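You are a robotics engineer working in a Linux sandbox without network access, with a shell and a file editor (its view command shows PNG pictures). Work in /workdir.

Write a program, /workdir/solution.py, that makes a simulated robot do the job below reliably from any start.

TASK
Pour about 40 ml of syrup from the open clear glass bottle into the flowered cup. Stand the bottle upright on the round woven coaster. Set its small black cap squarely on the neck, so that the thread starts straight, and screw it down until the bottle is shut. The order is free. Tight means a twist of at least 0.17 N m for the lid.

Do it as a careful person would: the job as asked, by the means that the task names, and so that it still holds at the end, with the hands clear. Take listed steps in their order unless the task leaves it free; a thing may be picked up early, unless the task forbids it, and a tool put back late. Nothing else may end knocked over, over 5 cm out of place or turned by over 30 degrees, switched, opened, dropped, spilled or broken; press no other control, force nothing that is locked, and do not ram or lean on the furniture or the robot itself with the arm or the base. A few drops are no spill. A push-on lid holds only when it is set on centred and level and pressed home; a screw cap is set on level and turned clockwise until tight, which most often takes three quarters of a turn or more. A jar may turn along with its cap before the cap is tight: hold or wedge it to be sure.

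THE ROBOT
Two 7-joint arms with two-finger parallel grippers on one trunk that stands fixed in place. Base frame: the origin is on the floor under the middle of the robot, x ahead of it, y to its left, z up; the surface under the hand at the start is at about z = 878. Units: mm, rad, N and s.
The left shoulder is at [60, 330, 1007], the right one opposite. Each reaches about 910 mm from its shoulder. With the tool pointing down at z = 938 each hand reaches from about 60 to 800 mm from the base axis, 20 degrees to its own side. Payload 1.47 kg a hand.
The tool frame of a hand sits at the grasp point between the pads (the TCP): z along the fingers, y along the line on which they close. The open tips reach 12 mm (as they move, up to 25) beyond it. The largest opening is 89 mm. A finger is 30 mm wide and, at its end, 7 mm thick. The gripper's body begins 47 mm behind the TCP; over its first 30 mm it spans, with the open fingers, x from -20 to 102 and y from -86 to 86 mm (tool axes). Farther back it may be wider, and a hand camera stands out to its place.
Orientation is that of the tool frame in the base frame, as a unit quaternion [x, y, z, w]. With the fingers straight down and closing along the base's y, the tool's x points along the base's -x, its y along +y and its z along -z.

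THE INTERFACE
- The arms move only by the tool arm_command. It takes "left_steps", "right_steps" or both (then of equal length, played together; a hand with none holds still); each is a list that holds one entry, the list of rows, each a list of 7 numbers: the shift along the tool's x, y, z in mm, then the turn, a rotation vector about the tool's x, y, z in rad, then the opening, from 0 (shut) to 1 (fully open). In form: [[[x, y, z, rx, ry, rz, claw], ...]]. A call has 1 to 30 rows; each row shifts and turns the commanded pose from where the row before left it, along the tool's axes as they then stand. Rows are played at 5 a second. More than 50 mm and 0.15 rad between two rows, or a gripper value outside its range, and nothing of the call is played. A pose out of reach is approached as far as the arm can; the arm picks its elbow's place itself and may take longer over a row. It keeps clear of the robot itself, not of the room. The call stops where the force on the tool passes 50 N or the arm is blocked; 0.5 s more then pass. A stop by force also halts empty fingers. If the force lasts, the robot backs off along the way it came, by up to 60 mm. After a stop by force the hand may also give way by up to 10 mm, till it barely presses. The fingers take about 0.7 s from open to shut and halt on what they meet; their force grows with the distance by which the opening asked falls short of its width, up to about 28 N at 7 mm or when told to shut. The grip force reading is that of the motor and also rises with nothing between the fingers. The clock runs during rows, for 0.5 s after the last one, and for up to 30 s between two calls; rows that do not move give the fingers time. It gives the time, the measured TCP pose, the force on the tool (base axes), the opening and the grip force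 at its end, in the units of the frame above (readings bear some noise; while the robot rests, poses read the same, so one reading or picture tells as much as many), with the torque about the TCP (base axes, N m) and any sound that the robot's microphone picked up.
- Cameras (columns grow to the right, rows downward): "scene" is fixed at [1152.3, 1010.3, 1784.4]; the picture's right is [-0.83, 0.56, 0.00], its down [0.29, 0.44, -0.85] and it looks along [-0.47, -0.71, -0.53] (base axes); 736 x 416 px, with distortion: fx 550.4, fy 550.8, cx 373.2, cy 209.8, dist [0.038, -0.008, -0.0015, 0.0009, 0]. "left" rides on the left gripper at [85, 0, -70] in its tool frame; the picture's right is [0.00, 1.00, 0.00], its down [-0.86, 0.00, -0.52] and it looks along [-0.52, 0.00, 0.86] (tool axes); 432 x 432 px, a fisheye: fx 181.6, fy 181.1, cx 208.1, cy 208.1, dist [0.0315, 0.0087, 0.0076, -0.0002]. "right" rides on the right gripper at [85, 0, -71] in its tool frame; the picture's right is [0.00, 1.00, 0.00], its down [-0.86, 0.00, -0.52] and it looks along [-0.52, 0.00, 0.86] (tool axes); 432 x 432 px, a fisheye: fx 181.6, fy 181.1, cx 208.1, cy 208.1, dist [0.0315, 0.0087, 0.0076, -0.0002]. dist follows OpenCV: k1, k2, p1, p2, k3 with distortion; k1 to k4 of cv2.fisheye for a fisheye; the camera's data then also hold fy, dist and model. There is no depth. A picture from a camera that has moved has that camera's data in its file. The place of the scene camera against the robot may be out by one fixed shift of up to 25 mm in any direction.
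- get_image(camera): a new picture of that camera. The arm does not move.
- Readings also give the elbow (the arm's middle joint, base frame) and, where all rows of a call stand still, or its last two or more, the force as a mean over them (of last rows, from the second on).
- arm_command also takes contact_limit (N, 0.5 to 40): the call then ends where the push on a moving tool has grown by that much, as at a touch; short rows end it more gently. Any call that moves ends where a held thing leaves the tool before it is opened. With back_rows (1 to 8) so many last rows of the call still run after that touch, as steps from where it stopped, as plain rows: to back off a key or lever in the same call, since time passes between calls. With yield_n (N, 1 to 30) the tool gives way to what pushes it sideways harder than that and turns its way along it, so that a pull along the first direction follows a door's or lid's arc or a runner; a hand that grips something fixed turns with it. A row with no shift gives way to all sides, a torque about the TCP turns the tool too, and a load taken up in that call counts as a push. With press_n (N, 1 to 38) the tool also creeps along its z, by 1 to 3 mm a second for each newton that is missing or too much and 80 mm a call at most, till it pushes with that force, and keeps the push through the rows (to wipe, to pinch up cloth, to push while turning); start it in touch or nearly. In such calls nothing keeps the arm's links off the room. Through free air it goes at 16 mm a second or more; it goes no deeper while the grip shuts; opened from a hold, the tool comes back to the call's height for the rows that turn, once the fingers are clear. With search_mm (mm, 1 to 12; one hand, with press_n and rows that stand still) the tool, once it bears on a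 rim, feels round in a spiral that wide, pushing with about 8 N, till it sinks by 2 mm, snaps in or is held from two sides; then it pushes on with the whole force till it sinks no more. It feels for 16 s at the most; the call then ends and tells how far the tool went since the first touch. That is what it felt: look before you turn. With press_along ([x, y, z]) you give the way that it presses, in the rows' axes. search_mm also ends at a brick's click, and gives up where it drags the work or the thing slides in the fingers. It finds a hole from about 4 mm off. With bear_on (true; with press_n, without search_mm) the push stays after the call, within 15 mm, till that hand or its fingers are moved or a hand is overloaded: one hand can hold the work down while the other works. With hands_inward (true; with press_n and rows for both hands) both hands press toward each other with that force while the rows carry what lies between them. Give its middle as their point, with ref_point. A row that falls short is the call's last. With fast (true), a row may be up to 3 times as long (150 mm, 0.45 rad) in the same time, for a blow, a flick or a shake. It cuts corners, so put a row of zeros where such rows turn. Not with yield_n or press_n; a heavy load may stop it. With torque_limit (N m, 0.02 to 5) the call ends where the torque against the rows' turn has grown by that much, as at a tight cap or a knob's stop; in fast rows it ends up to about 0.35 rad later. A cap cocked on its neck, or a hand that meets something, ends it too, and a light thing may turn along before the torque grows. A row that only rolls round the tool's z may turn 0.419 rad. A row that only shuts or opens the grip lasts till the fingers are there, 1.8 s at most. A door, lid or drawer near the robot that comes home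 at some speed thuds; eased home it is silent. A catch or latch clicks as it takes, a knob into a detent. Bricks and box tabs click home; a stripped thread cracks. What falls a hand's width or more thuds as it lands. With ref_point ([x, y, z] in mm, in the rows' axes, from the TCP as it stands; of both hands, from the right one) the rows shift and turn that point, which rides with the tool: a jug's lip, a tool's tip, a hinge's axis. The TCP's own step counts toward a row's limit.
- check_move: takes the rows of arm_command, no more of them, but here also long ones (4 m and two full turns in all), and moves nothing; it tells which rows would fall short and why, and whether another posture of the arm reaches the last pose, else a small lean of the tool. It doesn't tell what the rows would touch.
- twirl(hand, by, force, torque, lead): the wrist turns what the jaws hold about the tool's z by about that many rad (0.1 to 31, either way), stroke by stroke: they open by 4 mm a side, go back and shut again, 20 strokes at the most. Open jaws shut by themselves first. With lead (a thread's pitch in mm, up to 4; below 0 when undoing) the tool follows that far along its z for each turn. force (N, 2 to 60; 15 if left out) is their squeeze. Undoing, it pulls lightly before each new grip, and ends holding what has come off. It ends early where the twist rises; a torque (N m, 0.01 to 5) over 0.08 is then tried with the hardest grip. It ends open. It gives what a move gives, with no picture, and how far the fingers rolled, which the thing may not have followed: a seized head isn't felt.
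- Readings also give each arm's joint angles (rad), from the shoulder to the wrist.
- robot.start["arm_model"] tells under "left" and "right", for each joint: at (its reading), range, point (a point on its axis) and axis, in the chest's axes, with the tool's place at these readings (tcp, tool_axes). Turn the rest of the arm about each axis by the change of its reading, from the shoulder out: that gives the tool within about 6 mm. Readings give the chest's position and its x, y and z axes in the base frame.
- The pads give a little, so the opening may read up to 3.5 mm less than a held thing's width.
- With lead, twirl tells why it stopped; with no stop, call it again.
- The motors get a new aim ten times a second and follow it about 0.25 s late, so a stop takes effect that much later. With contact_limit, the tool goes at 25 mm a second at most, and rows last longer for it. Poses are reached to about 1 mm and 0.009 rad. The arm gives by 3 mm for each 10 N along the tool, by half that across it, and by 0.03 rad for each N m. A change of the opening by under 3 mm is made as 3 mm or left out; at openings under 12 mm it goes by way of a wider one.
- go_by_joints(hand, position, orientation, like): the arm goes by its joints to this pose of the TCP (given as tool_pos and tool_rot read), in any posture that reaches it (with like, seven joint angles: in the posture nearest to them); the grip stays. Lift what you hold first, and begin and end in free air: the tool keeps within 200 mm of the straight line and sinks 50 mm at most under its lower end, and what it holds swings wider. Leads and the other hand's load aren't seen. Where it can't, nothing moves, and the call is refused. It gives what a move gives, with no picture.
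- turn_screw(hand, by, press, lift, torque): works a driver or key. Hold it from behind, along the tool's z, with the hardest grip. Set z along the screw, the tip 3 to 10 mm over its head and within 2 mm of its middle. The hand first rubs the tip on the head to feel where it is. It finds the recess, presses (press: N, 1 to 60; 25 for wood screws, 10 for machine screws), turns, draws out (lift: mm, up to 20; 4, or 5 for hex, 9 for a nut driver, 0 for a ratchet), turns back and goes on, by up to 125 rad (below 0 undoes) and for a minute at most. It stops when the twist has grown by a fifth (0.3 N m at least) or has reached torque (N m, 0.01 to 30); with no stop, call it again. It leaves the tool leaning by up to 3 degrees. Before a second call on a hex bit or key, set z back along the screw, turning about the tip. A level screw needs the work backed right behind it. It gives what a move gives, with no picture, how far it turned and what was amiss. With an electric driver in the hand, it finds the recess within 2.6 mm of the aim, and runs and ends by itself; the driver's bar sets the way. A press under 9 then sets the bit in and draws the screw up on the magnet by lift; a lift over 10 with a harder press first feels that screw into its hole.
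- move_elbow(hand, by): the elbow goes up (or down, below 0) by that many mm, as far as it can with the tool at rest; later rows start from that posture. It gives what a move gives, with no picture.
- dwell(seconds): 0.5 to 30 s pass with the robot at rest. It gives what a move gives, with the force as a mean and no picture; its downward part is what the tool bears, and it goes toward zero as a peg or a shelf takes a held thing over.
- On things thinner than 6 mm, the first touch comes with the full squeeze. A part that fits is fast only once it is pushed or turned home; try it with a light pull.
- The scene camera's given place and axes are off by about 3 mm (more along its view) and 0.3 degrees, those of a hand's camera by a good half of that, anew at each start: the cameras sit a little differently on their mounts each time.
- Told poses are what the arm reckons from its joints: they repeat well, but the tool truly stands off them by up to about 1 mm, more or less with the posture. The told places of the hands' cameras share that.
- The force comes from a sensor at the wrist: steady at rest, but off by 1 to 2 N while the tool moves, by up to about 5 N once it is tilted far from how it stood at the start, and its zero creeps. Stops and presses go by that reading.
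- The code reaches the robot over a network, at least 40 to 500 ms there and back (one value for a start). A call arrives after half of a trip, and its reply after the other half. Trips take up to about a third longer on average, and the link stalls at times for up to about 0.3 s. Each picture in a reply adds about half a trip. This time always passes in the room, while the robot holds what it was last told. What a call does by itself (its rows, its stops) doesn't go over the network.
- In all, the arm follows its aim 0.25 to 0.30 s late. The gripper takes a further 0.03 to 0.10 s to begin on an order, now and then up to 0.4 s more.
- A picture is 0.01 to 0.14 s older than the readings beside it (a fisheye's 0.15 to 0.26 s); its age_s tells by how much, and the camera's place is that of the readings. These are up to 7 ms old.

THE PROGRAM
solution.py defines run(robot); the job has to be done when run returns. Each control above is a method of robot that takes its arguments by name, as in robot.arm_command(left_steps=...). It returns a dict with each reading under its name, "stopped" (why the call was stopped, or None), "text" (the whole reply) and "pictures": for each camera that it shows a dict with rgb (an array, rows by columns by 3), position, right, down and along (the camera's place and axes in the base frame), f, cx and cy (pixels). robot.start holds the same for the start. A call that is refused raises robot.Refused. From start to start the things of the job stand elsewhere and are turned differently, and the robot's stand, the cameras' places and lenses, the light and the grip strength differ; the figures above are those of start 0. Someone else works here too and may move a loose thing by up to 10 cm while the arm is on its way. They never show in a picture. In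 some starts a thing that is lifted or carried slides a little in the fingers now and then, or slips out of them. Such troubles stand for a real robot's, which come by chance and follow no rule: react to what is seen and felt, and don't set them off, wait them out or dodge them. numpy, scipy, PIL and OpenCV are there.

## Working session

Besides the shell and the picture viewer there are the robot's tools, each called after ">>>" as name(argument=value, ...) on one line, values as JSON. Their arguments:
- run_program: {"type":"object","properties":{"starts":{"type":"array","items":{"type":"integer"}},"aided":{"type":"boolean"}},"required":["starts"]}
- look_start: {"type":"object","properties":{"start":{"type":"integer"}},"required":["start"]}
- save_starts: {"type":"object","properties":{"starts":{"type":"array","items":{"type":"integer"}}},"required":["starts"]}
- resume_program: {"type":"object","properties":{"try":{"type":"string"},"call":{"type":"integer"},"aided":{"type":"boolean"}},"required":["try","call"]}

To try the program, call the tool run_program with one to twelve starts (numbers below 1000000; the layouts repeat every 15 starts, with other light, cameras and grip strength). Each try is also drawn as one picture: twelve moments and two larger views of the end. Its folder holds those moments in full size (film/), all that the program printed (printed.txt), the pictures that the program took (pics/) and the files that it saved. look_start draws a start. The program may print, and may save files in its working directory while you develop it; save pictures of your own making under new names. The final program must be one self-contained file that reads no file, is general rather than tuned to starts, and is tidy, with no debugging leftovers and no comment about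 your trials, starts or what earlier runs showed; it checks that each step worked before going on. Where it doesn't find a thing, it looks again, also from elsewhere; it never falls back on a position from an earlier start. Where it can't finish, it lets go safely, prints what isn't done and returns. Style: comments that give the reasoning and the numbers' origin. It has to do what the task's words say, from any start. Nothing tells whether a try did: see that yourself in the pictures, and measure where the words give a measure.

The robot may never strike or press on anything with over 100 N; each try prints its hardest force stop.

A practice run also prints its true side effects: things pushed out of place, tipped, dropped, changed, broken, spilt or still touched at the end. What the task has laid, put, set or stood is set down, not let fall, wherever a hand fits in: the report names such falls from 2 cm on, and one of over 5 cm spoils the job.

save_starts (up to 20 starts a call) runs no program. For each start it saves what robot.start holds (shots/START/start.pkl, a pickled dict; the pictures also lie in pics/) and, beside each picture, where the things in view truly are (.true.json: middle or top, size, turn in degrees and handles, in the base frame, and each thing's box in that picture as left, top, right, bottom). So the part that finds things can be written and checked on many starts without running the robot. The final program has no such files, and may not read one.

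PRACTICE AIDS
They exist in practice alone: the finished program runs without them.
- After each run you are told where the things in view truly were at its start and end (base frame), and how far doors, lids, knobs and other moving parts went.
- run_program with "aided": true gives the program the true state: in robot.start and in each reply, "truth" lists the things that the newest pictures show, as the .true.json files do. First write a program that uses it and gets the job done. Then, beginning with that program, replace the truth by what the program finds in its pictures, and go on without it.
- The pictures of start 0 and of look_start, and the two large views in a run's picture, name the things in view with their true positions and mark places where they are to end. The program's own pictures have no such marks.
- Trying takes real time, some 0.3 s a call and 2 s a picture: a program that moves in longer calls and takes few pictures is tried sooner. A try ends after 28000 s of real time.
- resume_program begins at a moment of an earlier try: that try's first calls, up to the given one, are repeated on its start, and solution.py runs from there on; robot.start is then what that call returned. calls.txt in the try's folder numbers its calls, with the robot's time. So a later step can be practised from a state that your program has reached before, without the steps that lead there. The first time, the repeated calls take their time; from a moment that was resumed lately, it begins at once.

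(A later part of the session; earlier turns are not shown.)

```bash
cd /workdir; cat src/40_find.py src/42_looks.py src/45_level.py
```

```text
# ================================================================ finding things

class Table(namedtuple("Table", "near right left")):
    """The edges of the table top, which is square to the robot."""

    @property
    def tray(self):
        return np.array([self.near + TRAY_SETBACK, (self.right + self.left) / 2, TABLE])

    def margin(self, points):
        """How far the points lie inside the edges and off the tray."""
        x, y = points[..., 0], points[..., 1]
        off_tray = np.hypot(x - self.tray[0], y - self.tray[1]) - TRAY_R
        return np.min([x - self.near, y - self.right, self.left - y, off_tray], axis=0)


def find_table(views):
    """The plain top ends at a rim of dark red wood; the floor and the chairs are red too."""
    points = grid((220, 900), (-640, 640), 4, TABLE)
    x, y = points[:, 0, 0], points[0, :, 1]
    plain, seen = np.zeros((2, *points.shape[:2]))
    for view in views:
        rgb = view.sample(points)
        middle = rgb[x > 420][:, np.abs(y) < 120].reshape(-1, 3)
        middle = middle[np.isfinite(middle[:, 0])]
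        if len(middle) > 500:
            bright, red, _ = tints(rgb) - tints(np.median(middle, axis=0))[:, None, None]
            plain += (bright > -0.5) & (red < 0.13)
            seen += np.isfinite(bright)

    def stretch(share, values, inside):
        runs, _ = ndimage.label(share > 0.5)
        run = runs[np.searchsorted(values, inside)]
        return values[runs == run][[0, -1]] if run else None

    across = stretch(plain[x > 380].sum(axis=0) / (seen[x > 380].sum(axis=0) + 1), y, 0)
    if across is None or across[1] - across[0] < 400:
        return None
    on = (y > across[0]) & (y < across[1])
    along = stretch(plain[:, on].sum(axis=1) / (seen[:, on].sum(axis=1) + 1), x, 480)
    return None if along is None else Table(along[0], *across)


# A thing is found by making guesses and grading how well the picture has the edges and
# colours that it would then show. A guess is (x, y, z, yaw, state), where the state is
# the depth of the bottle's syrup, or 1 for a cap on its side. Grades run from about 0
# to 1, and `slack` is how many mm a guess may be off.

def graded(contrast, typical):
    """Mean grade of each row of probes. Up to a third of them may be hidden without loss."""
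    grades = np.maximum(np.tanh(contrast / typical), -0.4)
    return np.nansum(grades, axis=-1) / np.maximum(np.isfinite(grades).sum(axis=-1), 0.67 * grades.shape[-1])


def spokes(angles):
    return np.stack([np.cos(angles), np.sin(angles), np.zeros_like(angles)], axis=-1)


ROUND = spokes(rad(np.arange(0, 360, 15)))


def turned(guesses, axes):
    """Axes (as rows) turned by the yaw of each guess."""
    return axes @ turn(-guesses[:, 3:4] * UP)


def outline(view, base, axes, flare=1.0):
    """The outline of cylinders with two half axes and a length (rows of `axes`), seen from above.

    Its 30 pieces run round the foot (12), up (3), round the top (12) and down (3)."""
    lens = np.linalg.solve(np.swapaxes(axes, -1, -2), (view.lens - base)[..., None])
    toward, half = np.arctan2(lens[:, 1], lens[:, 0]), np.arccos(1 / np.hypot(lens[:, 0], lens[:, 1]).clip(1))
    fan, thirds = np.linspace(-1, 1, 13), np.array([[1.0], [2.0], [3.0]]) / 3
    foot, top = spokes(toward + half * fan), flare * spokes(toward + np.pi + (np.pi - half) * fan) + UP
    up, down = (a[:, -1:] + thirds * (b[:, :1] - a[:, -1:]) for a, b in ((foot, top), (top, foot)))
    return base[:, None] + np.hstack([foot, up, top[:, 1:], down]) @ axes


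def sides(view, line, slack):
    """Points just left and just right of each piece of a line, as the camera sees it."""
    points = (line[:, 1:] + line[:, :-1]) / 2
    step = np.cross(np.diff(line, axis=1), points - view.lens)
    step *= (slack + 1.2 * view.pixel_size(points)) / (np.linalg.norm(step, axis=2, keepdims=True) + 1e-9)
    return points + step, points - step


def across(view, line, slack):
    """The tints inside an outline that runs anticlockwise, less those outside."""
    inside, outside = sides(view, line, slack)
    return view.tints(inside) - view.tints(outside)


def cap_shape(guesses):
    """Base and axes of caps that stand, or lie with their visible end toward the yaw."""
    lying = guesses[:, 4:]
    axes = np.where(lying[..., None], turned(guesses, np.roll(np.diag([CAP_R, CAP_R, CAP_H]), 1, axis=1)),
                    np.diag([CAP_R, CAP_R, CAP_H]))
    return guesses[:, :3] + lying * (CAP_R * UP - axes[:, 2] / 2), axes


def grade_cap(view, guesses, slack):
    """Black against the table all round, and not red like syrup or wood. It is presumed to stand."""
    bright, red, _ = across(view, outline(view, *cap_shape(guesses)), slack)
    return graded(-bright - 2 * np.maximum(red, 0), 0.5) - 0.03 * guesses[:, 4]


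STEEP = np.sin(rad(57))  # seen from nearer 45 degrees, a lying cap has the outline of a standing one


def cap_opening(view, guess):
    """Where the cap's open end points. Its hollow is under half as bright as its wall; its top is not."""
    (base,), (axes,) = cap_shape(guess[None])
    toward = azimuth_of(np.linalg.solve(axes.T, view.lens - base))
    end = view.tints(base + (np.vstack([0.3 * ROUND, 0.6 * ROUND]) + UP) @ axes)[0]
    wall = view.tints(base + (spokes(toward + np.linspace(-0.8, 0.8, 9)) + UP / 2) @ axes)[0]
    return axes[2] / CAP_H * (1 if np.percentile(end, 20) < np.median(wall) - 0.55 else -1)


def grade_coaster(view, guesses, slack):
    """A red ring of 35 mm radius on straw yellow."""
    straw, ring, table = (view.tints(guesses[:, None, :3] + COASTER_H * UP + r * ROUND) for r in (24, 35, 52))
    return (graded(ring[1] - straw[1], 0.25) + graded(ring[1] - table[1], 0.3) + graded(table[2] - straw[2], 0.12)) / 3


def cup_features(view, guesses, slack):
    places = guesses[:, None, :3]
    to_lens = view.lens - places
    around = spokes(np.arctan2(to_lens[..., 1], to_lens[..., 0]) + rad(np.arange(-75, 286, 12)))
    foot, flowers, band, line, top = (view.tints(places + h * UP + np.interp(h, (0, CUP_H), (CUP_FOOT_R, CUP_R))
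                                                 * around[:, :13]) for h in (15, 36, 50, 59, 66))
    mouth = -across(view, places + CUP_H * UP + (CUP_R - 3) * around, slack)[0]
    wall = across(view, outline(view, guesses[:, :3], np.diag([CUP_FOOT_R, CUP_FOOT_R, CUP_H]), CUP_R / CUP_FOOT_R), slack)
    return np.array([graded(mouth[:, :13], 0.3), graded(mouth[:, 13:], 0.15),
                     np.minimum(2.5 * graded(np.maximum(flowers[1] - np.maximum(foot[1], band[1]), 0), 0.15), 1),
                     graded(line[1] - np.maximum(band[1], top[1]), 0.04),
                     graded(wall[0], 0.2), graded(wall[2], 0.04)])


def grade_cup(view, guesses, slack):
    return np.array([0.25, 0.1, 0.15, 0.2, 0.15, 0.15]) @ cup_features(view, guesses, slack)


def grade_collar(view, guesses, slack):
    """A thin ring of one colour, unlike what lies on both sides of it."""
    middle = guesses[:, None, :3] + RING_H * UP
    gap = 1.8 + slack + 1.3 * view.pixel_size(middle)
    ring, within, without = (view.tints(middle + (RING_R + more) * ROUND) for more in (0, -gap, gap))
    on, *beside = (np.linalg.norm(part - np.median(ring, axis=2, keepdims=True), axis=0) for part in (ring, within, without))
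    return graded(np.minimum(*beside) - on, 0.2)


# The label's border: 54 degrees each way round one broad face, from 23 to 112 mm high.
LABEL = np.array([(BOTTLE_A * np.sin(a), -BOTTLE_B * np.cos(a), h) for a, h in
                  [(a, 23) for a in rad(np.arange(-54, 54, 18))] + [(rad(54), h) for h in np.arange(23, 112, 14.9)]
                  + [(a, 112) for a in rad(np.arange(54, -54, -18))] + [(rad(-54), h) for h in np.arange(112, 22, -14.8)]])


def bottle_features(view, guesses, slack):
    places = guesses[:, :3]
    axes = turned(guesses, np.diag([SYRUP_A, SYRUP_B, 0]))
    axes[:, 2, 2] = guesses[:, 4].clip(10, 55)
    bright, red, _ = across(view, outline(view, places + SYRUP_FLOOR * UP, axes), slack)
    syrup = np.minimum(-bright, 0.15 + 4 * red)
    border = places[:, None] + turned(guesses, LABEL)
    outward = turned(guesses, (LABEL[1:] + LABEL[:-1]) * [BOTTLE_A ** -2, BOTTLE_B ** -2, 0])
    label = across(view, border, slack) * np.sign(np.sum(outward * (view.lens - border[:, 1:]), axis=2))
    return np.array([graded(syrup[:, :12], 0.5), graded(syrup[:, 12:], 0.5),
                     graded(label[2] - label[1] + 0.3 * label[0], 0.25), grade_collar(view, guesses, slack)])


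def grade_bottle(view, guesses, slack):
    return np.array([0.4, 0.25, 0.25, 0.1]) @ bottle_features(view, guesses, slack)


def climb(grade, guesses, steps):
    """Improve each guess in ever finer steps; gives the best one and its grade."""
    moves = np.array(list(product(*[(0, -step, step) if step else (0,) for step in steps])))
    for scale in np.repeat([1, 1 / 2, 1 / 4, 1 / 8, 1 / 16], 3):
        tried = guesses[:, None] + scale * moves
        grades = grade(tried.reshape(-1, 5), max(scale - 0.25, 0) * steps[0] / 2).reshape(len(guesses), -1)
        guesses = tried[np.arange(len(guesses)), grades.argmax(axis=1)]
    return guesses[grades.max(axis=1).argmax()], grades.max()


def guesses_at(places, ways=((0, 0),)):
    """A guess for each place and each of the ways (yaw, state)."""
    places, ways = np.reshape(places, (-1, 3)), list(ways)
    return np.hstack([np.repeat(places, len(ways), axis=0), np.tile(ways, (len(places), 1))])


# How to grade a thing, the ways to try, the first steps of the climb, and the grade
# that clutter does not reach. Where the thing is expected, TRUST less will do.
Looks = namedtuple("Looks", "grade ways steps enough")
LOOKS = {"cup": Looks(grade_cup, [(0, 0)], (4, 4, 0, 0, 0), 0.55),
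         "bottle": Looks(grade_bottle, [(rad(yaw), 30) for yaw in range(0, 360, 60)], (4, 4, 0, 0.3, 6), 0.45),
         "cap": Looks(grade_cap, [(0, 0)] + [(rad(yaw), 1) for yaw in range(0, 360, 45)], (4, 4, 0, 0.3, 0), 0.65),
         "coaster": Looks(grade_coaster, [(0, 0)], (4, 4, 0, 0, 0), 0.5)}
TRUST = 0.15


def search(views, table, name, known, expected=None):
    """The best guess for a thing, and by how much its grade is more than enough.

    It is sought all over the table, or round the `expected` guesses as far as somebody
    may have moved it. The dark of the cup or the syrup is not taken for anything else."""
    looks = LOOKS[name]
    blinds = [(*(known[thing] + height * UP), radius) for thing, height, radius in (("cup", 50, 38), ("bottle", 20, 32))
              if thing in known and list(LOOKS).index(thing) < list(LOOKS).index(name) < 3]

    def grade(guesses, slack):
        grades = [looks.grade(view, guesses, slack) * view.overlooks(guesses[:, :3], blinds) for view in views]
        trust = 0 if expected is None else TRUST * np.exp(-(cdist(guesses[:, :2], expected[:1, :2])[:, 0] / 25) ** 2)
        return np.max(grades, axis=0) * (table.margin(guesses) > 0) + trust

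    if expected is None:
        places, expected_too = grid((table.near, table.tray[0]), (table.right, table.left), 7, TABLE), []
    else:
        places, expected_too = patch(expected[0], 126, 7, expected[0, 2]), [expected]
    guesses = guesses_at(places, looks.ways)
    grades = np.concatenate([grade(part, 3.0) for part in np.array_split(guesses, 1 + len(guesses) // 4000)])
    grades = grades.reshape(*places.shape[:2], -1)
    peaks = np.flatnonzero(grades == ndimage.maximum_filter(grades, (5, 5, 1)))
    best = guesses[peaks[np.argsort(-grades.flat[peaks])[:4 + len(looks.ways)]]]
    guess, grade = climb(grade, np.vstack([best, *expected_too]), looks.steps)
    return guess, grade - looks.enough


def fit_bottle(views, place):
    """The guess that fits all the pictures together; its yaw is surer than from one."""
    return climb(lambda guesses, slack: sum(grade_bottle(view, guesses, slack) for view in views),
                 guesses_at(place, product(rad(np.arange(0, 360, 30)), (20, 35))), LOOKS["bottle"].steps)[0]


def locate_neck(view, place):
    """The place under the collar, within 14 mm of the expected one; that itself if no ring shows."""
    guesses = guesses_at(patch(place, 14, 0.25, place[2]))
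    grades = grade_collar(view, guesses, 0)
    return guesses[grades.argmax(), :3] if grades.max() > 0.25 else place


def locate_held_cap(view, rim):
    """The middle of the rim of the cap in the hand, from the arcs that show between the fingers."""
    def grade(guesses, slack):
        dark = -across(view, outline(view, *cap_shape(guesses)), slack)[0]
        return graded(dark[:, 1:11], 1.0) + graded(dark[:, 17:25], 1.0) / 2

    return climb(grade, guesses_at(rim), (2, 2, 0, 0, 0))[0][:3]


def syrup_edge(view, arc, direction, shifts):
    """How far along `direction` an arc must shift to lie on the syrup's edge.

    Glare or the label spoil only a part of the arc, and no part counts for more than
    the others. The middle of the peak places the edge to a fraction of a pixel."""
    inside, outside = (view.sample(side).mean(axis=2) for side in sides(view, arc + shifts[:, None, None] * direction, 0))
    steps = np.nan_to_num(outside - inside)
    fit = graded(steps, 1.5 * max(steps.mean(axis=1).max(), 1))
    best = fit.argmax()
    weights = np.maximum(fit - 0.7 * fit[best], 1e-9) * (np.abs(shifts - shifts[best]) < 3)
    return np.average(shifts, weights=weights)


def near_arc(view, foot, yaw):
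    """The part of the syrup's oval that faces the camera, from the bottle's axis."""
    axes = np.diag([SYRUP_A, SYRUP_B, 1.0]) @ turn(-yaw * UP)
    return spokes(azimuth_of(np.linalg.solve(axes.T, view.lens - foot)) + np.linspace(-0.9, 0.9, 37)) @ axes


def read_level(view, foot, yaw):
    """The ml in a standing bottle that is seen end on and from above.

    The syrup's near bottom edge tells how far away it is, its far top edge how deep."""
    arc, floor, ahead = near_arc(view, foot, yaw), foot + SYRUP_FLOOR * UP, heading(azimuth_of(foot - view.lens))
    farther = syrup_edge(view, floor + arc, ahead, np.arange(-8, 8, 0.2))
    return ML_PER_MM * syrup_edge(view, floor + farther * ahead - arc, UP, np.arange(4, 60, 0.2))


def read_sag(view):
    """How far the upright bottle has slid down in the hand whose camera this is."""
    p, R = view.tool_pose
    floor = p + R @ HELD_FOOT + SYRUP_FLOOR * UP
    arc = near_arc(view, floor, azimuth_of(R @ HELD_AXES[:, 0]))
    return syrup_edge(view, floor + arc, -UP, np.arange(-12, CARRY_H + 8, 0.25))
```

```bash
cd /workdir; cat src/50_ways.py; sed -n 1,300p src/60_job.py
```

```text
# ========================================================== ways with the bottle

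# Where the bottle is to be brought, and the poses that must be possible from there.
Goal = namedtuple("Goal", "foot azimuth then cost side", defaults=(0,))


def held(foot, azimuth, height):
    """The hand with the upright bottle `height` over the table."""
    return (*side_grip(at(foot, TABLE + height), azimuth), LOADED)


def before(foot, azimuth, back, higher):
    """A pose short of the grip, pitched more so that the camera sees the syrup against the table."""
    p, R = side_grip(foot, azimuth)
    return p - back * R[:, 2] + higher * UP, tool_axes(azimuth, rad(45)), CLOSE if back < 150 else FREE


# (back, higher) for looking at the bottle. FAR clears one that was moved by 10 cm. From
# the others the syrup is seen at over 25 degrees, where it mirrors no window.
FAR, NEAR, GAUGING = (200, 0), (60, 35), ((60, 62), (60, 48), (60, 35))


def approach(foot, azimuth):
    """From high up to the grip."""
    p, R, _ = before(foot, azimuth, *FAR)
    return [(at(p, SAFE_Z), R, FREE), (p, R, FREE), before(foot, azimuth, *NEAR), (*side_grip(foot, azimuth), CLOSE)]


def retreat(foot, azimuth):
    p, R = side_grip(foot, azimuth)
    back = p - BACK_OFF * R[:, 2]
    return [(p, R, LOADED), (back, R, CLOSE), (back + 120 * UP, R, CLOSE)]


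def carries(shoulder, table, posts, foot, azimuth, to_foot, to_azimuth):
    """Ways (poses, cost) for the upright bottle: straight or round one corner.

    They stay low over the table, where a bottle that slips out is left standing, and end
    15 mm higher, so that one that has slid down still clears the coaster."""
    slant = (wrap(azimuth - azimuth_of(foot - shoulder)) + wrap(to_azimuth - azimuth_of(to_foot - shoulder))) / 2
    balls = np.vstack([HAND_BALLS, BOTTLE_BALLS])
    offsets = (balls[:, :3] - HELD_FOOT) @ HELD_AXES + CARRY_H * UP

    def rate(corners):
        turns = np.arctan2(*(corners - shoulder)[:, 1::-1].T) + slant
        length, gap, shares = 0, 25.0, np.linspace(0, 1, 12)[:, None, None]
        for end, end_turn in ((foot, azimuth), (to_foot, to_azimuth)):
            places, turning = corners + shares * (end - corners), turns + shares[..., 0] * wrap(end_turn - turns)
            centres = places.reshape(-1, 1, 3) + offsets @ turn(-turning.reshape(-1, 1) * UP)
            gaps = gap_to_posts(centres, balls[:, 3], posts).reshape(len(shares), -1)
            length, gap = length + np.linalg.norm(end - corners, axis=1), np.minimum(gap, gaps[:-1].min(axis=0))
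        return corners, turns, length / 700, np.where(gap > 2, 3 * (1 - gap / 25) ** 2, np.inf)

    corners, turns, far, tight = rate(((foot + to_foot) / 2)[None])
    if tight[0] > 0.3:
        corners = grid((table.near, table.tray[0]), (table.right, table.left), 30, TABLE).reshape(-1, 3)
        corners, turns, far, tight = rate(corners[table.margin(corners) > 45])
    for _ in range(3):
        best = np.argmin(far + tight)
        if tight[best] < np.inf:
            yield [held(foot, azimuth, CARRY_H), held(corners[best], turns[best], CARRY_H),
                   held(to_foot, to_azimuth, CARRY_H + 15)], far[best]
        tight[np.linalg.norm(corners - corners[best], axis=1) < 120] = np.inf


def pour_pose(cup, azimuth, side, tilt):
    """The bottle rolled sideways by `tilt` degrees toward the cup.

    It begins beside the cup and low, where the table catches it if it slides. Then the
    gripper (86 mm wide each way) climbs past the handle, and the lip comes over the
    cup's middle, as the slow stream falls plumb, and down to 27 mm over the rim."""
    toward = heading(azimuth + side * np.pi / 2)
    R = turn(np.cross(UP, toward) * rad(tilt)) @ tool_axes(azimuth, GRIP_PITCH)
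    lip = R @ (HELD_FOOT + HELD_AXES @ [0, side * NECK_R, BOTTLE_H])
    aside = np.interp(tilt, (0, 60, 85), (POUR_OFFSET, POUR_OFFSET, lip @ toward))
    height = np.interp(tilt, (0, 40, DRY_TILT, 85, 93), (GRIP_H + CARRY_H, GRIP_H + CARRY_H, 150, 150, 122))
    place = cup - aside * toward - GRIP_SHORT * heading(azimuth)
    return at(place, TABLE + max(height, CUP_H + 27 - lip[2])), R, LOADED


def pour_path(cup, goal, start, end):
    return [pour_pose(cup, goal.azimuth, goal.side, tilt)
            for tilt in np.linspace(start, end, 2 + int(abs(end - start) // 15))]


def pulse_tilts(left, amount):
    """The tilt in each row of a pulse that pours about `amount` of the `left` ml.

    The tilt follows the falling level, which keeps the stream even, so the number of
    rows sets the amount. The way out is twice as quick as the way in."""
    rows = int(np.clip(round(amount / ML_PER_ROW), 1, 10))
    running = np.interp(left - ML_PER_ROW * np.arange(rows), *BRINK) + PAST_BRINK
    return [*np.arange(running[0], DRY_TILT, -2.5)[:0:-1], *running, *np.arange(running[-1] - 5, DRY_TILT, -5), DRY_TILT]


def cap_grip(azimuth, pitch):
    """Tool axes for gripping the cap, and the middle of its rim as seen from the TCP.

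    The cap's axis passes 7 mm behind the ends of the fingers, whose lowest corner
    (they are 30 mm wide) stays TIP_GAP over the table."""
    R = tool_axes(azimuth, pitch)
    return R, (TIP - 7) * R[:, 2] - (TIP_GAP + 7 * np.sin(pitch) + 15 * abs(np.cos(pitch))) * UP


def down_to_cap(shoulder, place, azimuth, pitch):
    """From high up to the grip. High up the arm reaches less far, so it draws in there."""
    R, rim = cap_grip(azimuth, pitch)
    p = place - rim
    inward = -heading(azimuth_of(p - shoulder)) * max(apart(p - 230 * R[:, 2], shoulder) - 470, 0)
    return [(at(p + inward * 1.5, SAFE_Z), R, FREE), (p + CAP_HOVER * UP, R, FREE), (p, R, FREE)]


def down_with_cap(place, azimuth, pitch):
    """From just over a spot down to it, and up again without the cap."""
    R, rim = cap_grip(azimuth, pitch)
    return [(place - rim + height * UP, R, FREE) for height in (CAP_CARRY_H, 0, CAP_HOVER)]


def cap_moves(opening):
    """Moves that help a cap whose open end points along `opening` to stand upright.

    Pitching the hand from 60 to 150 degrees, or back, gives the cap a quarter turn and
    keeps camera and wrist off the table. A move is (azimuth and pitch at the pick, pitch
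    at the put, azimuth at the put from where the open end shall then point, cost)."""
    around, low, high = rad(np.arange(0, 360, 30)), rad(60), rad(150)
    if opening[2] < -0.5:
        return [(a, pitch, pitch, flip, 0) for a, pitch, flip in product(around, (low, np.pi / 2), (0, np.pi))]
    if opening[2] > 0.5:
        return [(a, low, high, 0, 0) for a in around] + [(a, high, low, np.pi, 0) for a in around]
    a = azimuth_of(opening)
    turns = [move for flip in (0, np.pi) for move in ((a, low, high, flip, 0), (a + np.pi, high, low, flip, 0))]
    # At worst it is only taken to a better place, gripped across or by its two ends.
    return turns + [(a + flip, pitch, pitch, flip, 8) for flip, pitch in product(around[::3], rad((60, 90, 120)))]


# ======================================================================= the job

class Job:
    def __init__(self, robot):
        self.body = Body(robot)
        self.places = self.body.places
        self.table = None
        self.yaw = 0.0  # of the standing bottle's long axis
        self.view = None  # the latest picture
        self.holder = None  # the hand that is shut on the bottle
        self.full = None  # ml in the bottle at first
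        self.cap_in_hand = None  # the middle of its rim from the TCP, while the right hand has it
        self.opening = -UP  # where the open end of the cap on the table points
        self.mouth = None  # the middle of the bottle's mouth, once the cap is on it
        self.bottle_is_ready = False  # it stands in the left hand where it can be capped
        self.bad_spots = []  # where the bottle stood when the present step failed

    def park(self, *hands):
        for hand in hands:
            if hand != self.holder:
                self.body.park(hand)

    # ---- looking

    def survey(self, names):
        """Look over the whole table, from ever new places, until the named things are found."""
        body, views, best = self.body, [], {}
        hands = [hand for hand in HANDS if hand != self.holder]
        for x, y, azimuth in ((520, 170, -40), (400, 200, 10), (640, 300, -90), (520, 60, -10)):
            for hand in hands:
                side = SIDE[hand]
                if y < 150 and OTHER[hand] in hands:
                    body.park(OTHER[hand])
                try:
                    body.go_to_one_of(hand, [(np.array([x, side * y, SAFE_Z + 30]),
                                              tool_axes(side * rad(azimuth + more), rad(pitch)), abs(more) / 20)
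                                             for more in (0, -20, 20) for pitch in (80, 65)])
                except Setback:
                    continue
                views.append(body.picture(hand))
            self.table = self.table or find_table(views)
            if not (self.table and views):
                continue
            self.places["tray"] = self.table.tray
            for name in names:
                guess, surplus = search(views, self.table, name, self.places)
                if surplus > best.get(name, -TRUST):
                    self.places[name], best[name] = guess[:3], surplus
            views = []
            if all(best.get(name, -1) > 0 for name in names):
                break
        if len(best) < len(names):  # a doubtful find will do, as each thing is looked at again
            raise Setback("cannot find the " + " and the ".join(name for name in names if name not in best))

    def observe(self, hand, name):
        """Take a picture, and note where `name` stands and what else has been moved. Tells whether it shows."""
        self.view, seen = self.body.picture(hand), False
        for thing in LOOKS:
            place = self.places.get(thing)
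            if thing == name or place is not None and thing != "bottle" and apart(self.view.lens, place) < 400:
                ways = product((self.yaw, self.yaw + np.pi), (20, 35)) if thing == "bottle" else [(0, 0)]
                expected = guesses_at(place, ways)
                guess, surplus = search([self.view], self.table, thing, self.places, expected)
                if surplus > 0 and thing == name:
                    self.places[name], seen = guess[:3], True
                    if name == "bottle":
                        self.yaw = guess[3]
                    elif name == "cap" and self.view.steepness(place) > STEEP:
                        self.opening = cap_opening(self.view, guess)
                # In passing, a place is good to some 8 mm across the line of sight.
                elif surplus > 0 and self.view.shows(place) and apart(place, guess) > 10 / self.view.steepness(place):
                    print(f"The {thing} has been moved.")
                    self.places[thing] = guess[:3]
        return seen

    def look(self, hand, name, aside=0.0):
        """See a thing from close by, where it is now: from several sides, and searching if need be."""
        for attempt, more in enumerate((0, 50, -50, 0, 50, -50)):
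            if attempt == 3 or name not in self.places:
                self.survey([name])
            place = self.places[name]
            self.body.take_vantage(hand, name, aside + more)
            if self.observe(hand, name) and apart(place, self.places[name]) < 60:  # else again, with it in the middle
                return self.view
        raise Setback(f"cannot get a good look at the {name}")

    def inspect_bottle(self):
        """Its place and the way its oval is turned, from two sides."""
        hand = "left" if self.places["bottle"][1] > 0 else "right"
        self.body.park(OTHER[hand])
        views = [self.look(hand, "bottle", 45)]
        first = self.places["bottle"]
        views.append(self.look(hand, "bottle", -15))
        guess = fit_bottle(views if apart(first, self.places["bottle"]) < 15 else views[1:], self.places["bottle"])
        self.places["bottle"], self.yaw = guess[:3], guess[3]

    def is_bare(self, spot, radius):
        """Whether there is nothing but table within `radius` of a spot."""
        sizes = {"cup": HANDLE_REACH, "cap": CAP_R, "coaster": COASTER_R}
        return self.table.margin(spot) > radius and all(
            apart(spot, self.places[name]) > radius + sizes[name] for name in sizes if name in self.places)

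    def free_spots(self, step):
        """Places on the table with room for the bottle and the fingers round it."""
        return [spot for spot in grid((340, 820), (-480, 480), step, TABLE).reshape(-1, 3) if self.is_bare(spot, 55)]

    # ---- taking, carrying and setting down the bottle

    def close_in(self, hand, azimuth, stage):
        """Go to a pose before the bottle and take its place afresh from there."""
        body, expected = self.body, self.places["bottle"]
        body.move(hand, [before(expected, azimuth, *stage)], 30.0)
        if not self.observe(hand, "bottle") or apart(expected, self.places["bottle"]) > 20:
            body.move(hand, [before(expected, azimuth, *FAR)], 30.0)
            raise Setback("the bottle is not where it was")

    def shut_on_bottle(self, hand, azimuth, widest):
        self.body.move(hand, [side_grip(self.places["bottle"], azimuth)], 20.0)
        self.holder = hand
        if not 2 * BOTTLE_B - 6 < self.body.grip(hand, 0) < widest:
            self.release()
            raise Setback("the fingers did not shut well on the bottle")

    def grasp(self, hand, azimuth, widest):
        for stage in (FAR, NEAR):
            self.close_in(hand, azimuth, stage)
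        self.shut_on_bottle(hand, azimuth, widest)

    def regrip(self, stages=(NEAR,)):
        """Let the standing bottle settle and grip it anew, which undoes any sag in the fingers.

        Gives the level as read at each stage on the way."""
        body, hand, levels = self.body, self.holder, []
        azimuth, width = body.azimuth(hand), body.width(hand)
        self.holder, self.yaw = None, azimuth
        body.grip(hand, FULL_OPENING)
        body.move(hand, [before(self.places["bottle"], azimuth, *NEAR)], 30.0)
        for stage in stages:
            self.close_in(hand, azimuth, stage)
            levels.append(read_level(self.view, self.places["bottle"], self.yaw))
        self.shut_on_bottle(hand, azimuth, max(width + 8, BROADSIDE))
        return levels

    def foot(self):
        """The place on the table under the upright bottle."""
        if not self.holder:
            return self.places["bottle"]
        p, R = self.body.pose(self.holder)
        return at(p + R @ HELD_FOOT, TABLE)

    def lift(self):
        """Raise the gripped bottle and see that it has come along; if it slid, grip it anew."""
        body, hand = self.body, self.holder
        for _ in range(10):
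            body.carrier = hand
            del self.places["bottle"]
            self.carry([held(self.foot(), body.azimuth(hand), CARRY_H)])
            sag = read_sag(body.picture(hand))
            if sag < MAX_SAG:
                return
            print(f"The bottle slid {sag:.0f} mm in the fingers.")
            self.set_down()
            self.regrip()
        raise Setback("the bottle keeps sliding")

    def carry(self, poses):
        if not self.body.carrier:
            self.lift()
        self.body.move(self.holder, poses, 10.0, 0.06)  # 50 mm/s: no sloshing, and a slip does not topple it

    def set_down(self):
        """Lower the bottle until what is under it takes the weight."""
        body, hand = self.body, self.holder
        if not body.lower(hand, body.pose(hand)[0][2] - GRIP_H - TABLE + 10, 4.0, 2.5):
            raise Setback("the bottle did not touch down")
        self.places["bottle"], body.carrier = self.foot(), None

    def release(self):
        """Open the hand and draw it back along the fingers."""
        body, hand = self.body, self.holder
        self.places.setdefault("bottle", self.foot())
        self.holder, body.carrier, self.bottle_is_ready = None, None, False
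        body.grip(hand, FULL_OPENING)
        body.shift(hand, -BACK_OFF * body.pose(hand)[1][:, 2])

    def carries(self, hand, *ends):
        return carries(self.body.arms[hand].shoulder, self.table, self.body.posts("cup", "cap", "tray"), *ends)

    def put_aside(self):
        """Stand the bottle on the nearest free spot and let go of it."""
        body, hand = self.body, self.holder
        if body.carrier:
            foot, azimuth = self.foot(), body.azimuth(hand)
            routes = [Route(way + retreat(spot, azimuth), cost + apart(foot, spot) / 100, way)
                      for spot in sorted(self.free_spots(40), key=lambda spot: apart(foot, spot))[:20]
                      for way, cost in self.carries(hand, foot, azimuth, spot, azimuth)]
            with suppress(NoWay):  # then where it is
                self.carry(body.begin(body.plans(hand, routes, False)).about)
            self.set_down()
        self.release()

    def onward(self, foot, azimuth, goals):
        """The left hand's routes from a grip on the bottle to the goals and beyond."""
        return [Route(way + goal.then, cost + goal.cost, (way, goal)) for goal in goals
                for way, cost in self.carries("left", foot, azimuth, goal.foot, goal.azimuth)]

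    def taking_routes(self, foot, azimuth, goals, cost, about):
        return [Route(approach(foot, azimuth) + route.poses, route.cost + cost, about)
                for route in self.onward(foot, azimuth, goals)]

    def restage(self, goals):
        """Plans for either hand to stand the bottle, turned, where the left hand can take it well.

        For this short way the fingers may also shut askew on the oval."""
        body, foot, plans = self.body, self.places["bottle"], []
        shoulder = body.arms["left"].shoulder
        stages = [(spot, azimuth_of(spot - shoulder) - rad(slant)) for spot in self.free_spots(55)
                  if 420 < apart(spot, shoulder) < 820 for slant in (-20, 5, 30, 55)]
        routes = [Route(approach(*stage), apart(foot, stage[0]) / 400, stage) for stage in stages]
        routes = [route for stage in body.shortlist("left", routes, 50, ignore=["bottle"])
                  for route in self.taking_routes(*stage, goals[:3], apart(foot, stage[0]) / 400, stage)]
        stages = body.shortlist("left", routes, 24, ignore=["bottle"])
        for hand in HANDS:
            grips = [(self.yaw + askew, 3 * abs(np.sin(askew))) for askew in rad(np.arange(0, 360, 15))]
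            routes = [Route(approach(foot, grip[0]) + [held(foot, grip[0], CARRY_H)], grip[1], grip) for grip in grips]
            routes = [Route(approach(foot, azimuth) + way + retreat(spot, end), grip_cost + cost + rank / 10,
                            (hand, azimuth, spot, end))
                      for azimuth, grip_cost in body.shortlist(hand, routes, 4)
                      for rank, (spot, yaw) in enumerate(stages)
                      for end in azimuth + yaw - self.yaw + np.array([0, np.pi])
                      for way, cost in self.carries(hand, foot, azimuth, spot, end)]
            plans += body.plans(hand, routes, True)
        return plans

    def take_bottle(self, make_goals):
        """Get the bottle into the left hand, along its long axis, in a posture fit for the goals."""
        body = self.body
        for restaged in range(3):
            self.inspect_bottle()
            self.park(*HANDS)
            goals = make_goals()
            routes = [route for end, askew in product((0, 180), (0, 10, -10))
                      for route in self.taking_routes(self.places["bottle"], self.yaw + rad(end + askew), goals,
                                                      abs(askew) / 10, self.yaw + rad(end + askew))]
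            direct = body.plans("left", routes, True)
            detours = [] if direct and direct[0].cost < 7 + 3 * restaged else self.restage(goals)
            if not detours:
                return self.grasp("left", body.begin(direct).about, BROADSIDE)
            hand, azimuth, spot, end = body.begin(detours).about
            self.grasp(hand, azimuth, 2 * BOTTLE_A + 4)
            routes = [Route(way + retreat(spot, end), cost, way)
                      for way, cost in self.carries(hand, self.foot(), azimuth, spot, end)]
            self.carry(body.begin(body.plans(hand, routes, False)).about)
            self.set_down()
            self.release()
        raise NoWay("no good grip on the bottle")

    def bring_bottle(self, make_goals):
        """Carry the bottle in the left hand to one of the goals, and give that goal."""
        body = self.body
        for _ in range(3):
            if self.holder != "left":
                self.take_bottle(make_goals)
            body.park("right")
            try:
                route = body.begin(body.plans("left", self.onward(self.foot(), body.azimuth("left"), make_goals()), False))
            except Setback:  # not from this posture: take it anew
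                self.put_aside()
                continue
            way, goal = route.about
            self.carry(way)
            return goal
        raise NoWay("no clear way for the bottle")

    def best_goals(self, goals):
        """The goals that the left arm can manage best; those where a step has failed come last."""
        goals = [goal._replace(cost=goal.cost + 6 * sum(apart(goal.foot, bad) < 45 for bad in self.bad_spots)) for goal in goals]
        routes = [Route([held(goal.foot, goal.azimuth, CARRY_H)] + goal.then, goal.cost, goal) for goal in goals]
        return self.body.shortlist("left", routes, 12, ignore=["bottle"])

    # ---- pouring

    def pouring_goals(self):
        """Spots beside the cup where the bottle can stand, with bare table behind it to read the level against.

        Those that hide the cup from the right hand are second best."""
        cup, goals = self.places["cup"], []
        to_watcher = heading(azimuth_of(self.body.arms["right"].shoulder - cup))
        for azimuth, side in product(rad(np.arange(-180, 180, 10)), (1, -1)):
            foot = cup - POUR_OFFSET * heading(azimuth + side * np.pi / 2)
            if self.is_bare(foot, 50):
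                spoilt = sum(not self.is_bare(foot + heading(azimuth) * ahead, 25) for ahead in (70, 100, 130, 160))
                goal = Goal(foot, azimuth, [], 3.5 * spoilt + 1.5 * ((foot - cup) @ to_watcher > 100), side)
                goal.then.extend([held(foot, azimuth, 0), before(foot, azimuth, *GAUGING[0])]
                                 + approach(foot, azimuth)[2:] + pour_path(cup, goal, 0, 105))
                goals.append(goal)
        return self.best_goals(goals)
```

```bash
cd /workdir; sed -n 300,650p src/60_job.py
```

```text
    def gauge(self):
        """The ml in the standing bottle: the middle one of three readings, if another bears it out."""
        low, level, high = sorted(self.regrip(GAUGING))
        if min(level - low, high - level) > 3:
            self.bad_spots.append(self.places["bottle"])
            raise Setback("the level cannot be read here")
        return level

    def roll_upright(self, cup, goal):
        """Roll the bottle back; if its foot touches the table it has slid, so go higher."""
        body = self.body
        for higher in np.arange(0, 120, 12.0):
            tilt = np.degrees(np.arccos(min((body.pose("left")[1] @ HELD_AXES)[2, 2], 1)))
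            path = [(p + higher * UP, R) for p, R, _ in pour_path(cup, goal, tilt, 0)]
            if higher:
                body.play("left", body.rows("left", path[:1], 6.0, 0.08))
            if not body.play("left", body.rows("left", path[1:], 5.0, 0.08), contact_limit=10):
                return

    def pulse(self, goal, tilts):
        """Tip the bottle over the cup, through the tilts, and stand it on the table again."""
        body, cup = self.body, self.places["cup"]
        self.lift()
        try:
            body.move("left", pour_path(cup, goal, 0, DRY_TILT), 10.0, 0.08)
            missing = not self.observe("right", "cup") and self.view.shows(cup)
            if missing or apart(cup, self.places["cup"]) > 20:
                raise Setback("the cup is not under the lip")
            cup = self.places["cup"]
            # In and out go in one call, so that the network has no say in how long it runs.
            body.move("left", [pour_pose(cup, goal.azimuth, goal.side, tilt) for tilt in tilts], 30.0, 0.1)
        finally:
            self.roll_upright(cup, goal)
        self.set_down()

    def pour(self):
        """Pour in short pulses and read the level after each, so as to creep up on the amount."""
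        self.look("right", "cup")
        goal = self.bring_bottle(self.pouring_goals)
        planned = self.places["cup"]
        self.set_down()
        self.body.take_vantage("right", "cup", others_way=goal.then)
        for _ in range(8):
            left = self.gauge()
            if apart(planned, self.places["cup"]) > 20:
                raise Setback("the cup is no longer beside the bottle")
            self.full = self.full or left
            missing = AMOUNT - (self.full - left)
            print(f"{self.full - left:.1f} ml poured, {left:.1f} ml left.")
            if missing < 2.5:
                return
            # A pulse may give half as much again as reckoned, so large ones aim short.
            self.pulse(goal, pulse_tilts(left, min(missing, 3 + missing * 2 / 3)))
        raise Setback("the syrup does not run")

    # ---- capping

    @property
    def cap_is_ready(self):
        return self.opening[2] < -0.5

    def capping_goals(self):
        """Spots that the right hand reaches from above, with the left arm clear of the cap."""
        left, right = (self.body.arms[hand].shoulder for hand in HANDS)
        cap, goals = self.places["cap"], []
        for spot, slant in product(self.free_spots(35), rad((10, -20, -45, -70))):
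            azimuth = azimuth_of(spot - left) + slant
            clear = min(apart(spot - heading(azimuth) * back, cap) for back in range(0, 400, 40))
            if 290 < apart(spot, right) < 490 and clear > 125:
                cost = max(190 - clear, 0) / 25 + max(apart(spot, right) - 440, 0) / 30 + apart(spot, cap) / 400
                goals.append(Goal(spot, azimuth, [held(spot, azimuth, 0)] + approach(spot, azimuth)[2:], cost))
        return self.best_goals(goals)

    def shut_on_cap(self, hand, R, rim):
        """From high above: look once more, go down round the cap and grip it."""
        body, expected, stood = self.body, self.places["cap"], self.cap_is_ready
        width = CAP_H if abs(self.opening @ R[:, 1]) > 0.7 else 2 * CAP_R
        body.grip(hand, 62)
        body.move(hand, [(expected - rim + CAP_HOVER * UP, R)])
        if not self.observe(hand, "cap") or apart(expected, self.places["cap"]) > 15 or stood > self.cap_is_ready:
            raise Setback("the cap is not as it was")
        p = self.places["cap"] - rim
        body.move(hand, [(p + 40 * UP, R)], 20.0)
        # The tips feel for the table; a touch much sooner is on the cap itself.
        if body.lower(hand, 52, 3.0, 3.0) and body.pose(hand)[0][2] < p[2] + 5:
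            body.move(hand, [(at(p, body.pose(hand)[0][2] + TIP_GAP), R)])
            if abs(body.grip(hand, 0) - width) < 4:
                del self.places["cap"]
                return
        body.grip(hand, 62)
        body.shift(hand, CAP_HOVER * UP)
        raise Setback("the fingers did not shut well on the cap")

    def let_go_of_cap(self, hand, way, spot):
        """Follow the way to just over the spot, and put the cap down there."""
        body, self.places["cap"] = self.body, spot
        body.move(hand, way, 15.0, 0.1)
        body.lower(hand, CAP_CARRY_H + 15, 3.0, 3.0)
        body.shift(hand, 1.5 * UP)
        body.grip(hand, 62)
        self.cap_in_hand = None
        body.shift(hand, CAP_HOVER * UP)
        body.grip(hand, FULL_OPENING)

    def cap_spots(self):
        return sorted((spot for spot in self.free_spots(45) if apart(spot, self.foot()) > 130),
                      key=lambda spot: apart(spot, CAP_SPOT))[:12]

    def put_cap_down(self):
        body, routes = self.body, []
        p, R = body.pose("right")
        for spot, swivel in product(self.cap_spots(), rad((0, 45, -45))):
            down = down_with_cap(spot, body.azimuth("right") + swivel, np.arccos(-R[2, 0]))
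            way = [(p + 20 * UP, R, CLOSE), (at(down[0][0], p[2] + 20), down[0][1], CLOSE), down[0]]
            routes.append(Route(way + down[1:], abs(swivel) + apart(spot, CAP_SPOT) / 100, (way, spot)))
        self.let_go_of_cap("right", *body.begin(body.plans("right", routes, False)).about)

    def inspect_cap(self):
        """Look at the cap steeply, and from a side where one of its ends shows."""
        hand = "left" if self.places["cap"][1] > 100 and not self.holder else "right"
        self.park(OTHER[hand])
        for aside in (0, 60, -60, 110):
            sight = self.look(hand, "cap", aside).lens - self.places["cap"]
            sight /= np.linalg.norm(sight)
            if sight[2] > STEEP and abs(self.opening @ sight) > 0.28:
                return

    def cap_move_plans(self):
        """Plans for the free hands to take the cap to a stage: a spot and way to lie where a quarter turn is in reach."""
        body, cap, plans = self.body, self.places.pop("cap"), []
        routes = [Route(down_to_cap(body.arms["right"].shoulder, spot, azimuth + flip, pick)
                        + down_with_cap(spot, azimuth + flip, put), apart(spot, CAP_SPOT) / 100, (spot, azimuth))
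                  for spot, azimuth in product(self.cap_spots(), rad(np.arange(0, 360, 45)))
                  for flip, pick, put in (rad((0, 60, 150)), rad((180, 150, 60)))]
        stages, self.places["cap"] = body.shortlist("right", routes, 20), cap
        for hand in set(HANDS) - {self.holder}:
            routes = []
            for (azimuth, pitch, put, flip, cost), (spot, end) in product(cap_moves(self.opening), stages):
                there = down_to_cap(body.arms[hand].shoulder, cap, azimuth, pitch)
                onward = down_with_cap(cap, azimuth, pitch)[:1] + down_with_cap(spot, end + flip, put)
                cost += apart(spot, CAP_SPOT) / 100 + abs(wrap(end + flip - azimuth))
                routes.append(Route(there + onward, cost, (hand, cap_grip(azimuth, pitch), onward[:2], spot)))
            plans += body.plans(hand, routes, True, ignore=["cap"])
        return plans

    def goals_off_cap(self):
        shoulder = self.body.arms["left"].shoulder
        spots = [spot for spot in self.free_spots(50) if min(apart(spot, self.places["cap"]), apart(spot, CAP_SPOT)) > 200]
        return self.best_goals([Goal(spot, azimuth, retreat(spot, azimuth), apart(spot, self.foot()) / 200) for spot in spots
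                                for azimuth in azimuth_of(spot - shoulder) + rad((10, -20, -50))])

    def stand_cap_ready(self):
        """Move by move, stand a fallen or awkwardly placed cap upright where the right hand works well."""
        for _ in range(8):
            self.park(*HANDS)
            plans = self.cap_move_plans()
            if not plans and (self.holder or apart(self.foot(), self.places["cap"]) < 200):
                # Make room: first take the left hand away, then the bottle.
                if not self.holder:
                    self.bring_bottle(self.goals_off_cap)
                    self.set_down()
                self.put_aside()
                continue
            hand, grip, way, spot = self.body.begin(plans).about
            self.shut_on_cap(hand, *grip)
            self.let_go_of_cap(hand, way, spot)
            self.inspect_cap()
            if self.cap_is_ready:
                return
        raise Setback("the cap will not stand")

    def cap_routes(self):
        """From over the cap down to it, and with it onto the neck; pitched where it lies too far out."""
        cap, mouth = self.places["cap"], self.places["bottle"] + BOTTLE_H * UP
        routes = []
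        for pitch, azimuth, swivel in product(rad((90, 75, 60)), rad(np.arange(0, 360, 30)), rad((0, 45, -45))):
            there = (high, R, _), _, (p, _, _) = down_to_cap(self.body.arms["right"].shoulder, cap, azimuth, pitch)
            R2, rim2 = cap_grip(azimuth + swivel, pitch)
            over = mouth - rim2 + HOVER * UP
            onward = [(p + 60 * UP, R, FREE), (at((p + 2 * high) / 3, over[2]), R, FREE), (over, R2, CLOSE)]
            routes.append(Route(there + onward + [(over - (HOVER + OVERLAP) * UP, R2, CLOSE)],
                                6 * (np.pi / 2 - pitch) + abs(swivel), (*cap_grip(azimuth, pitch), onward)))
        return routes

    def pick_cap(self):
        """Take the cap from above and bring it over the neck."""
        body = self.body
        R, rim, onward = body.begin(body.plans("right", self.cap_routes(), True, ignore=["cap"])).about
        self.shut_on_cap("right", R, rim)
        self.cap_in_hand = R.T @ rim
        body.move("right", onward[:1], 20.0)
        # The fingers have centred the cap, so where it now shows sideways is the camera's error.
        view = body.picture("right", whole=True)
        p, R = view.tool_pose
        self.check_cap_held()
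        self.cap_in_hand[1] = np.clip((locate_held_cap(view, p + R @ self.cap_in_hand) - p) @ R[:, 1], -5, 5)
        body.move("right", onward[1:], 25.0, 0.1)

    def check_cap_held(self):
        if abs(self.body.width("right") - 2 * CAP_R) > 6:
            raise Setback("the cap has slipped out")

    def seat_cap(self):
        """Set the cap over the neck and let go. Tells whether it went on.

        The camera sees the collar where it saw the cap, so its own error cancels. The
        cap may have slid in the fingers, so its height is felt: first off centre, where
        it must meet the lip."""
        body = self.body
        mouth = locate_neck(body.picture("right", whole=True), self.places["bottle"]) + BOTTLE_H * UP
        self.check_cap_held()
        R = body.pose("right")[1]
        over = mouth - R @ self.cap_in_hand
        body.move("right", [(over + 20 * UP + 9 * R[:, 1], R)], 10.0)
        touched = body.lower("right", 32, 3.0)
        lip = body.pose("right")[0][2]

        def sunk():
            self.check_cap_held()
            return lip - body.pose("right")[0][2] > OVERLAP / 2

        if touched:
            body.move("right", [(at(over + 9 * R[:, 1], lip + 5), R), (at(over, lip + 5), R)], 4.0, within=1.0)
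            body.lower("right", OVERLAP + 13, 7.0)
            if not sunk():  # there is hardly more than 1 mm of play: feel for the way in
                body.play("right", body.still("right", 8), press_n=7, search_mm=5, press_along=(R.T @ -UP).tolist())
        if not sunk():
            body.move("right", [(at(body.pose("right")[0], max(lip, over[2]) + HOVER), R)], 10.0)
            return False
        self.mouth = at(body.pose("right")[0] + R @ self.cap_in_hand, mouth[2])
        self.cap_in_hand = None
        body.grip("right", 56)
        return True

    def screw_cap(self):
        """Turn the cap tight, while the left hand keeps the bottle from turning along."""
        body = self.body
        R = tool_axes(body.azimuth("right"), np.pi / 2)
        body.move("right", [(self.mouth + 8 * UP, R)], 10.0, within=1.2)  # the pads then cover the cap but not the collar
        rolled, tight = 0.0, False
        while rolled < 15 and not tight:
            reply = body.call("twirl", hand="right", by=6.0, force=15, torque=TIGHT, lead=PITCH)
            rolled, tight = rolled + max(reply["fingers rolled"], 0.5), "torque" in (reply["stopped"] or "")
        if tight and rolled < 2.5:  # well short of the three quarters of a turn that a straight thread takes
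            body.call("twirl", hand="right", by=-rolled - 1, force=30, lead=-PITCH)
            body.lower("right", 15, 3.0)
            body.grip("right", 56)
            raise Setback("the cap was cocked")
        body.grip("right", 70)
        body.shift("right", 50 * UP)
        body.grip("right", FULL_OPENING)
        if not tight:
            raise Setback("the cap does not get tight")
        print(f"The cap is tight after {np.degrees(rolled):.0f} degrees.")

    def fetch_cap(self):
        """Make cap and bottle ready, and bring the one over the other."""
        self.inspect_cap()
        if not self.cap_is_ready:
            print("The cap has fallen over.")
            self.stand_cap_ready()
        try:
            if not self.bottle_is_ready:
                self.bring_bottle(self.capping_goals)
                self.set_down()
                self.regrip()
                self.bottle_is_ready = True
                self.look("right", "cap")
            self.pick_cap()
        except NoWay:  # then try with both elsewhere
            self.bad_spots.append(self.foot())
            self.bottle_is_ready = False
            self.stand_cap_ready()
            raise

    def cap(self):
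        if self.mouth is None and self.cap_in_hand is None:
            self.fetch_cap()
        if self.mouth is None and not (self.seat_cap() or self.seat_cap()):
            self.put_cap_down()
            raise Setback("the cap did not go over the neck")
        self.screw_cap()

    # ---- the coaster

    def coaster_goals(self):
        coaster = self.places["coaster"]
        return self.best_goals([Goal(coaster, azimuth, retreat(coaster + COASTER_H * UP, azimuth), 0.0)
                                for azimuth in rad(np.arange(-180, 180, 15))])

    def stand_on_coaster(self):
        self.look("right", "coaster")
        goal = self.bring_bottle(self.coaster_goals)
        if not self.observe("left", "coaster") or apart(goal.foot, self.places["coaster"]) > 12:
            self.put_aside()
            raise Setback("the coaster is not under the bottle")
        self.set_down()
        self.places["bottle"] = self.places["bottle"] + COASTER_H * UP
        self.yaw = self.body.azimuth("left")
        self.release()
        if not self.observe("left", "bottle") or apart(self.places["bottle"], self.places["coaster"]) > 15:
            raise Setback("the bottle is not on the coaster")

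    # ---- when something goes wrong

    def recover(self):
        """Bring what is known in line with what the hands really hold."""
        body = self.body
        if self.holder and body.width(self.holder) < 2 * BOTTLE_B - 6:  # it has slid to its shoulder, or out
            if body.carrier and body.width(self.holder) > NECK_R:
                self.set_down()
            self.release()
        if self.holder == "right":
            self.put_aside()
        if self.cap_in_hand is not None and abs(body.width("right") - 2 * CAP_R) > 6:
            self.places["cap"], self.cap_in_hand = at(body.pose("right")[0], TABLE), None
        for hand in HANDS:
            if body.claw[hand] < 1 and hand != self.holder and (hand == "left" or self.cap_in_hand is None):
                body.grip(hand, FULL_OPENING)

    def attempt(self, step):
        """Do a step, anew after each setback. Tells whether it got done."""
        self.bad_spots = []
        for _ in range(8):
            try:
                self.recover()
                step()
                return True
            except (Setback, self.body.robot.Refused) as setback:
                print(f"Setback: {setback}.")
        return False

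    def clear_hands(self):
        """Put down whatever is still held, and take the hands away."""
        if self.cap_in_hand is not None:
            self.put_cap_down()
        if self.holder:
            self.put_aside()
        self.park(*HANDS)


def run(robot):
    job = Job(robot)
    steps = [("find the things", lambda: job.survey(list(LOOKS))), ("pour the syrup", job.pour),
             ("screw the cap on", job.cap), ("stand the bottle on the coaster", job.stand_on_coaster)]
    while steps and job.attempt(steps[0][1]):
        del steps[0]
    left = [name for name, _ in steps] + ([] if job.attempt(job.clear_hands) else ["clear the hands"])
    print("Not done: " + ", ".join(left) + "." if left else "Done.")
```

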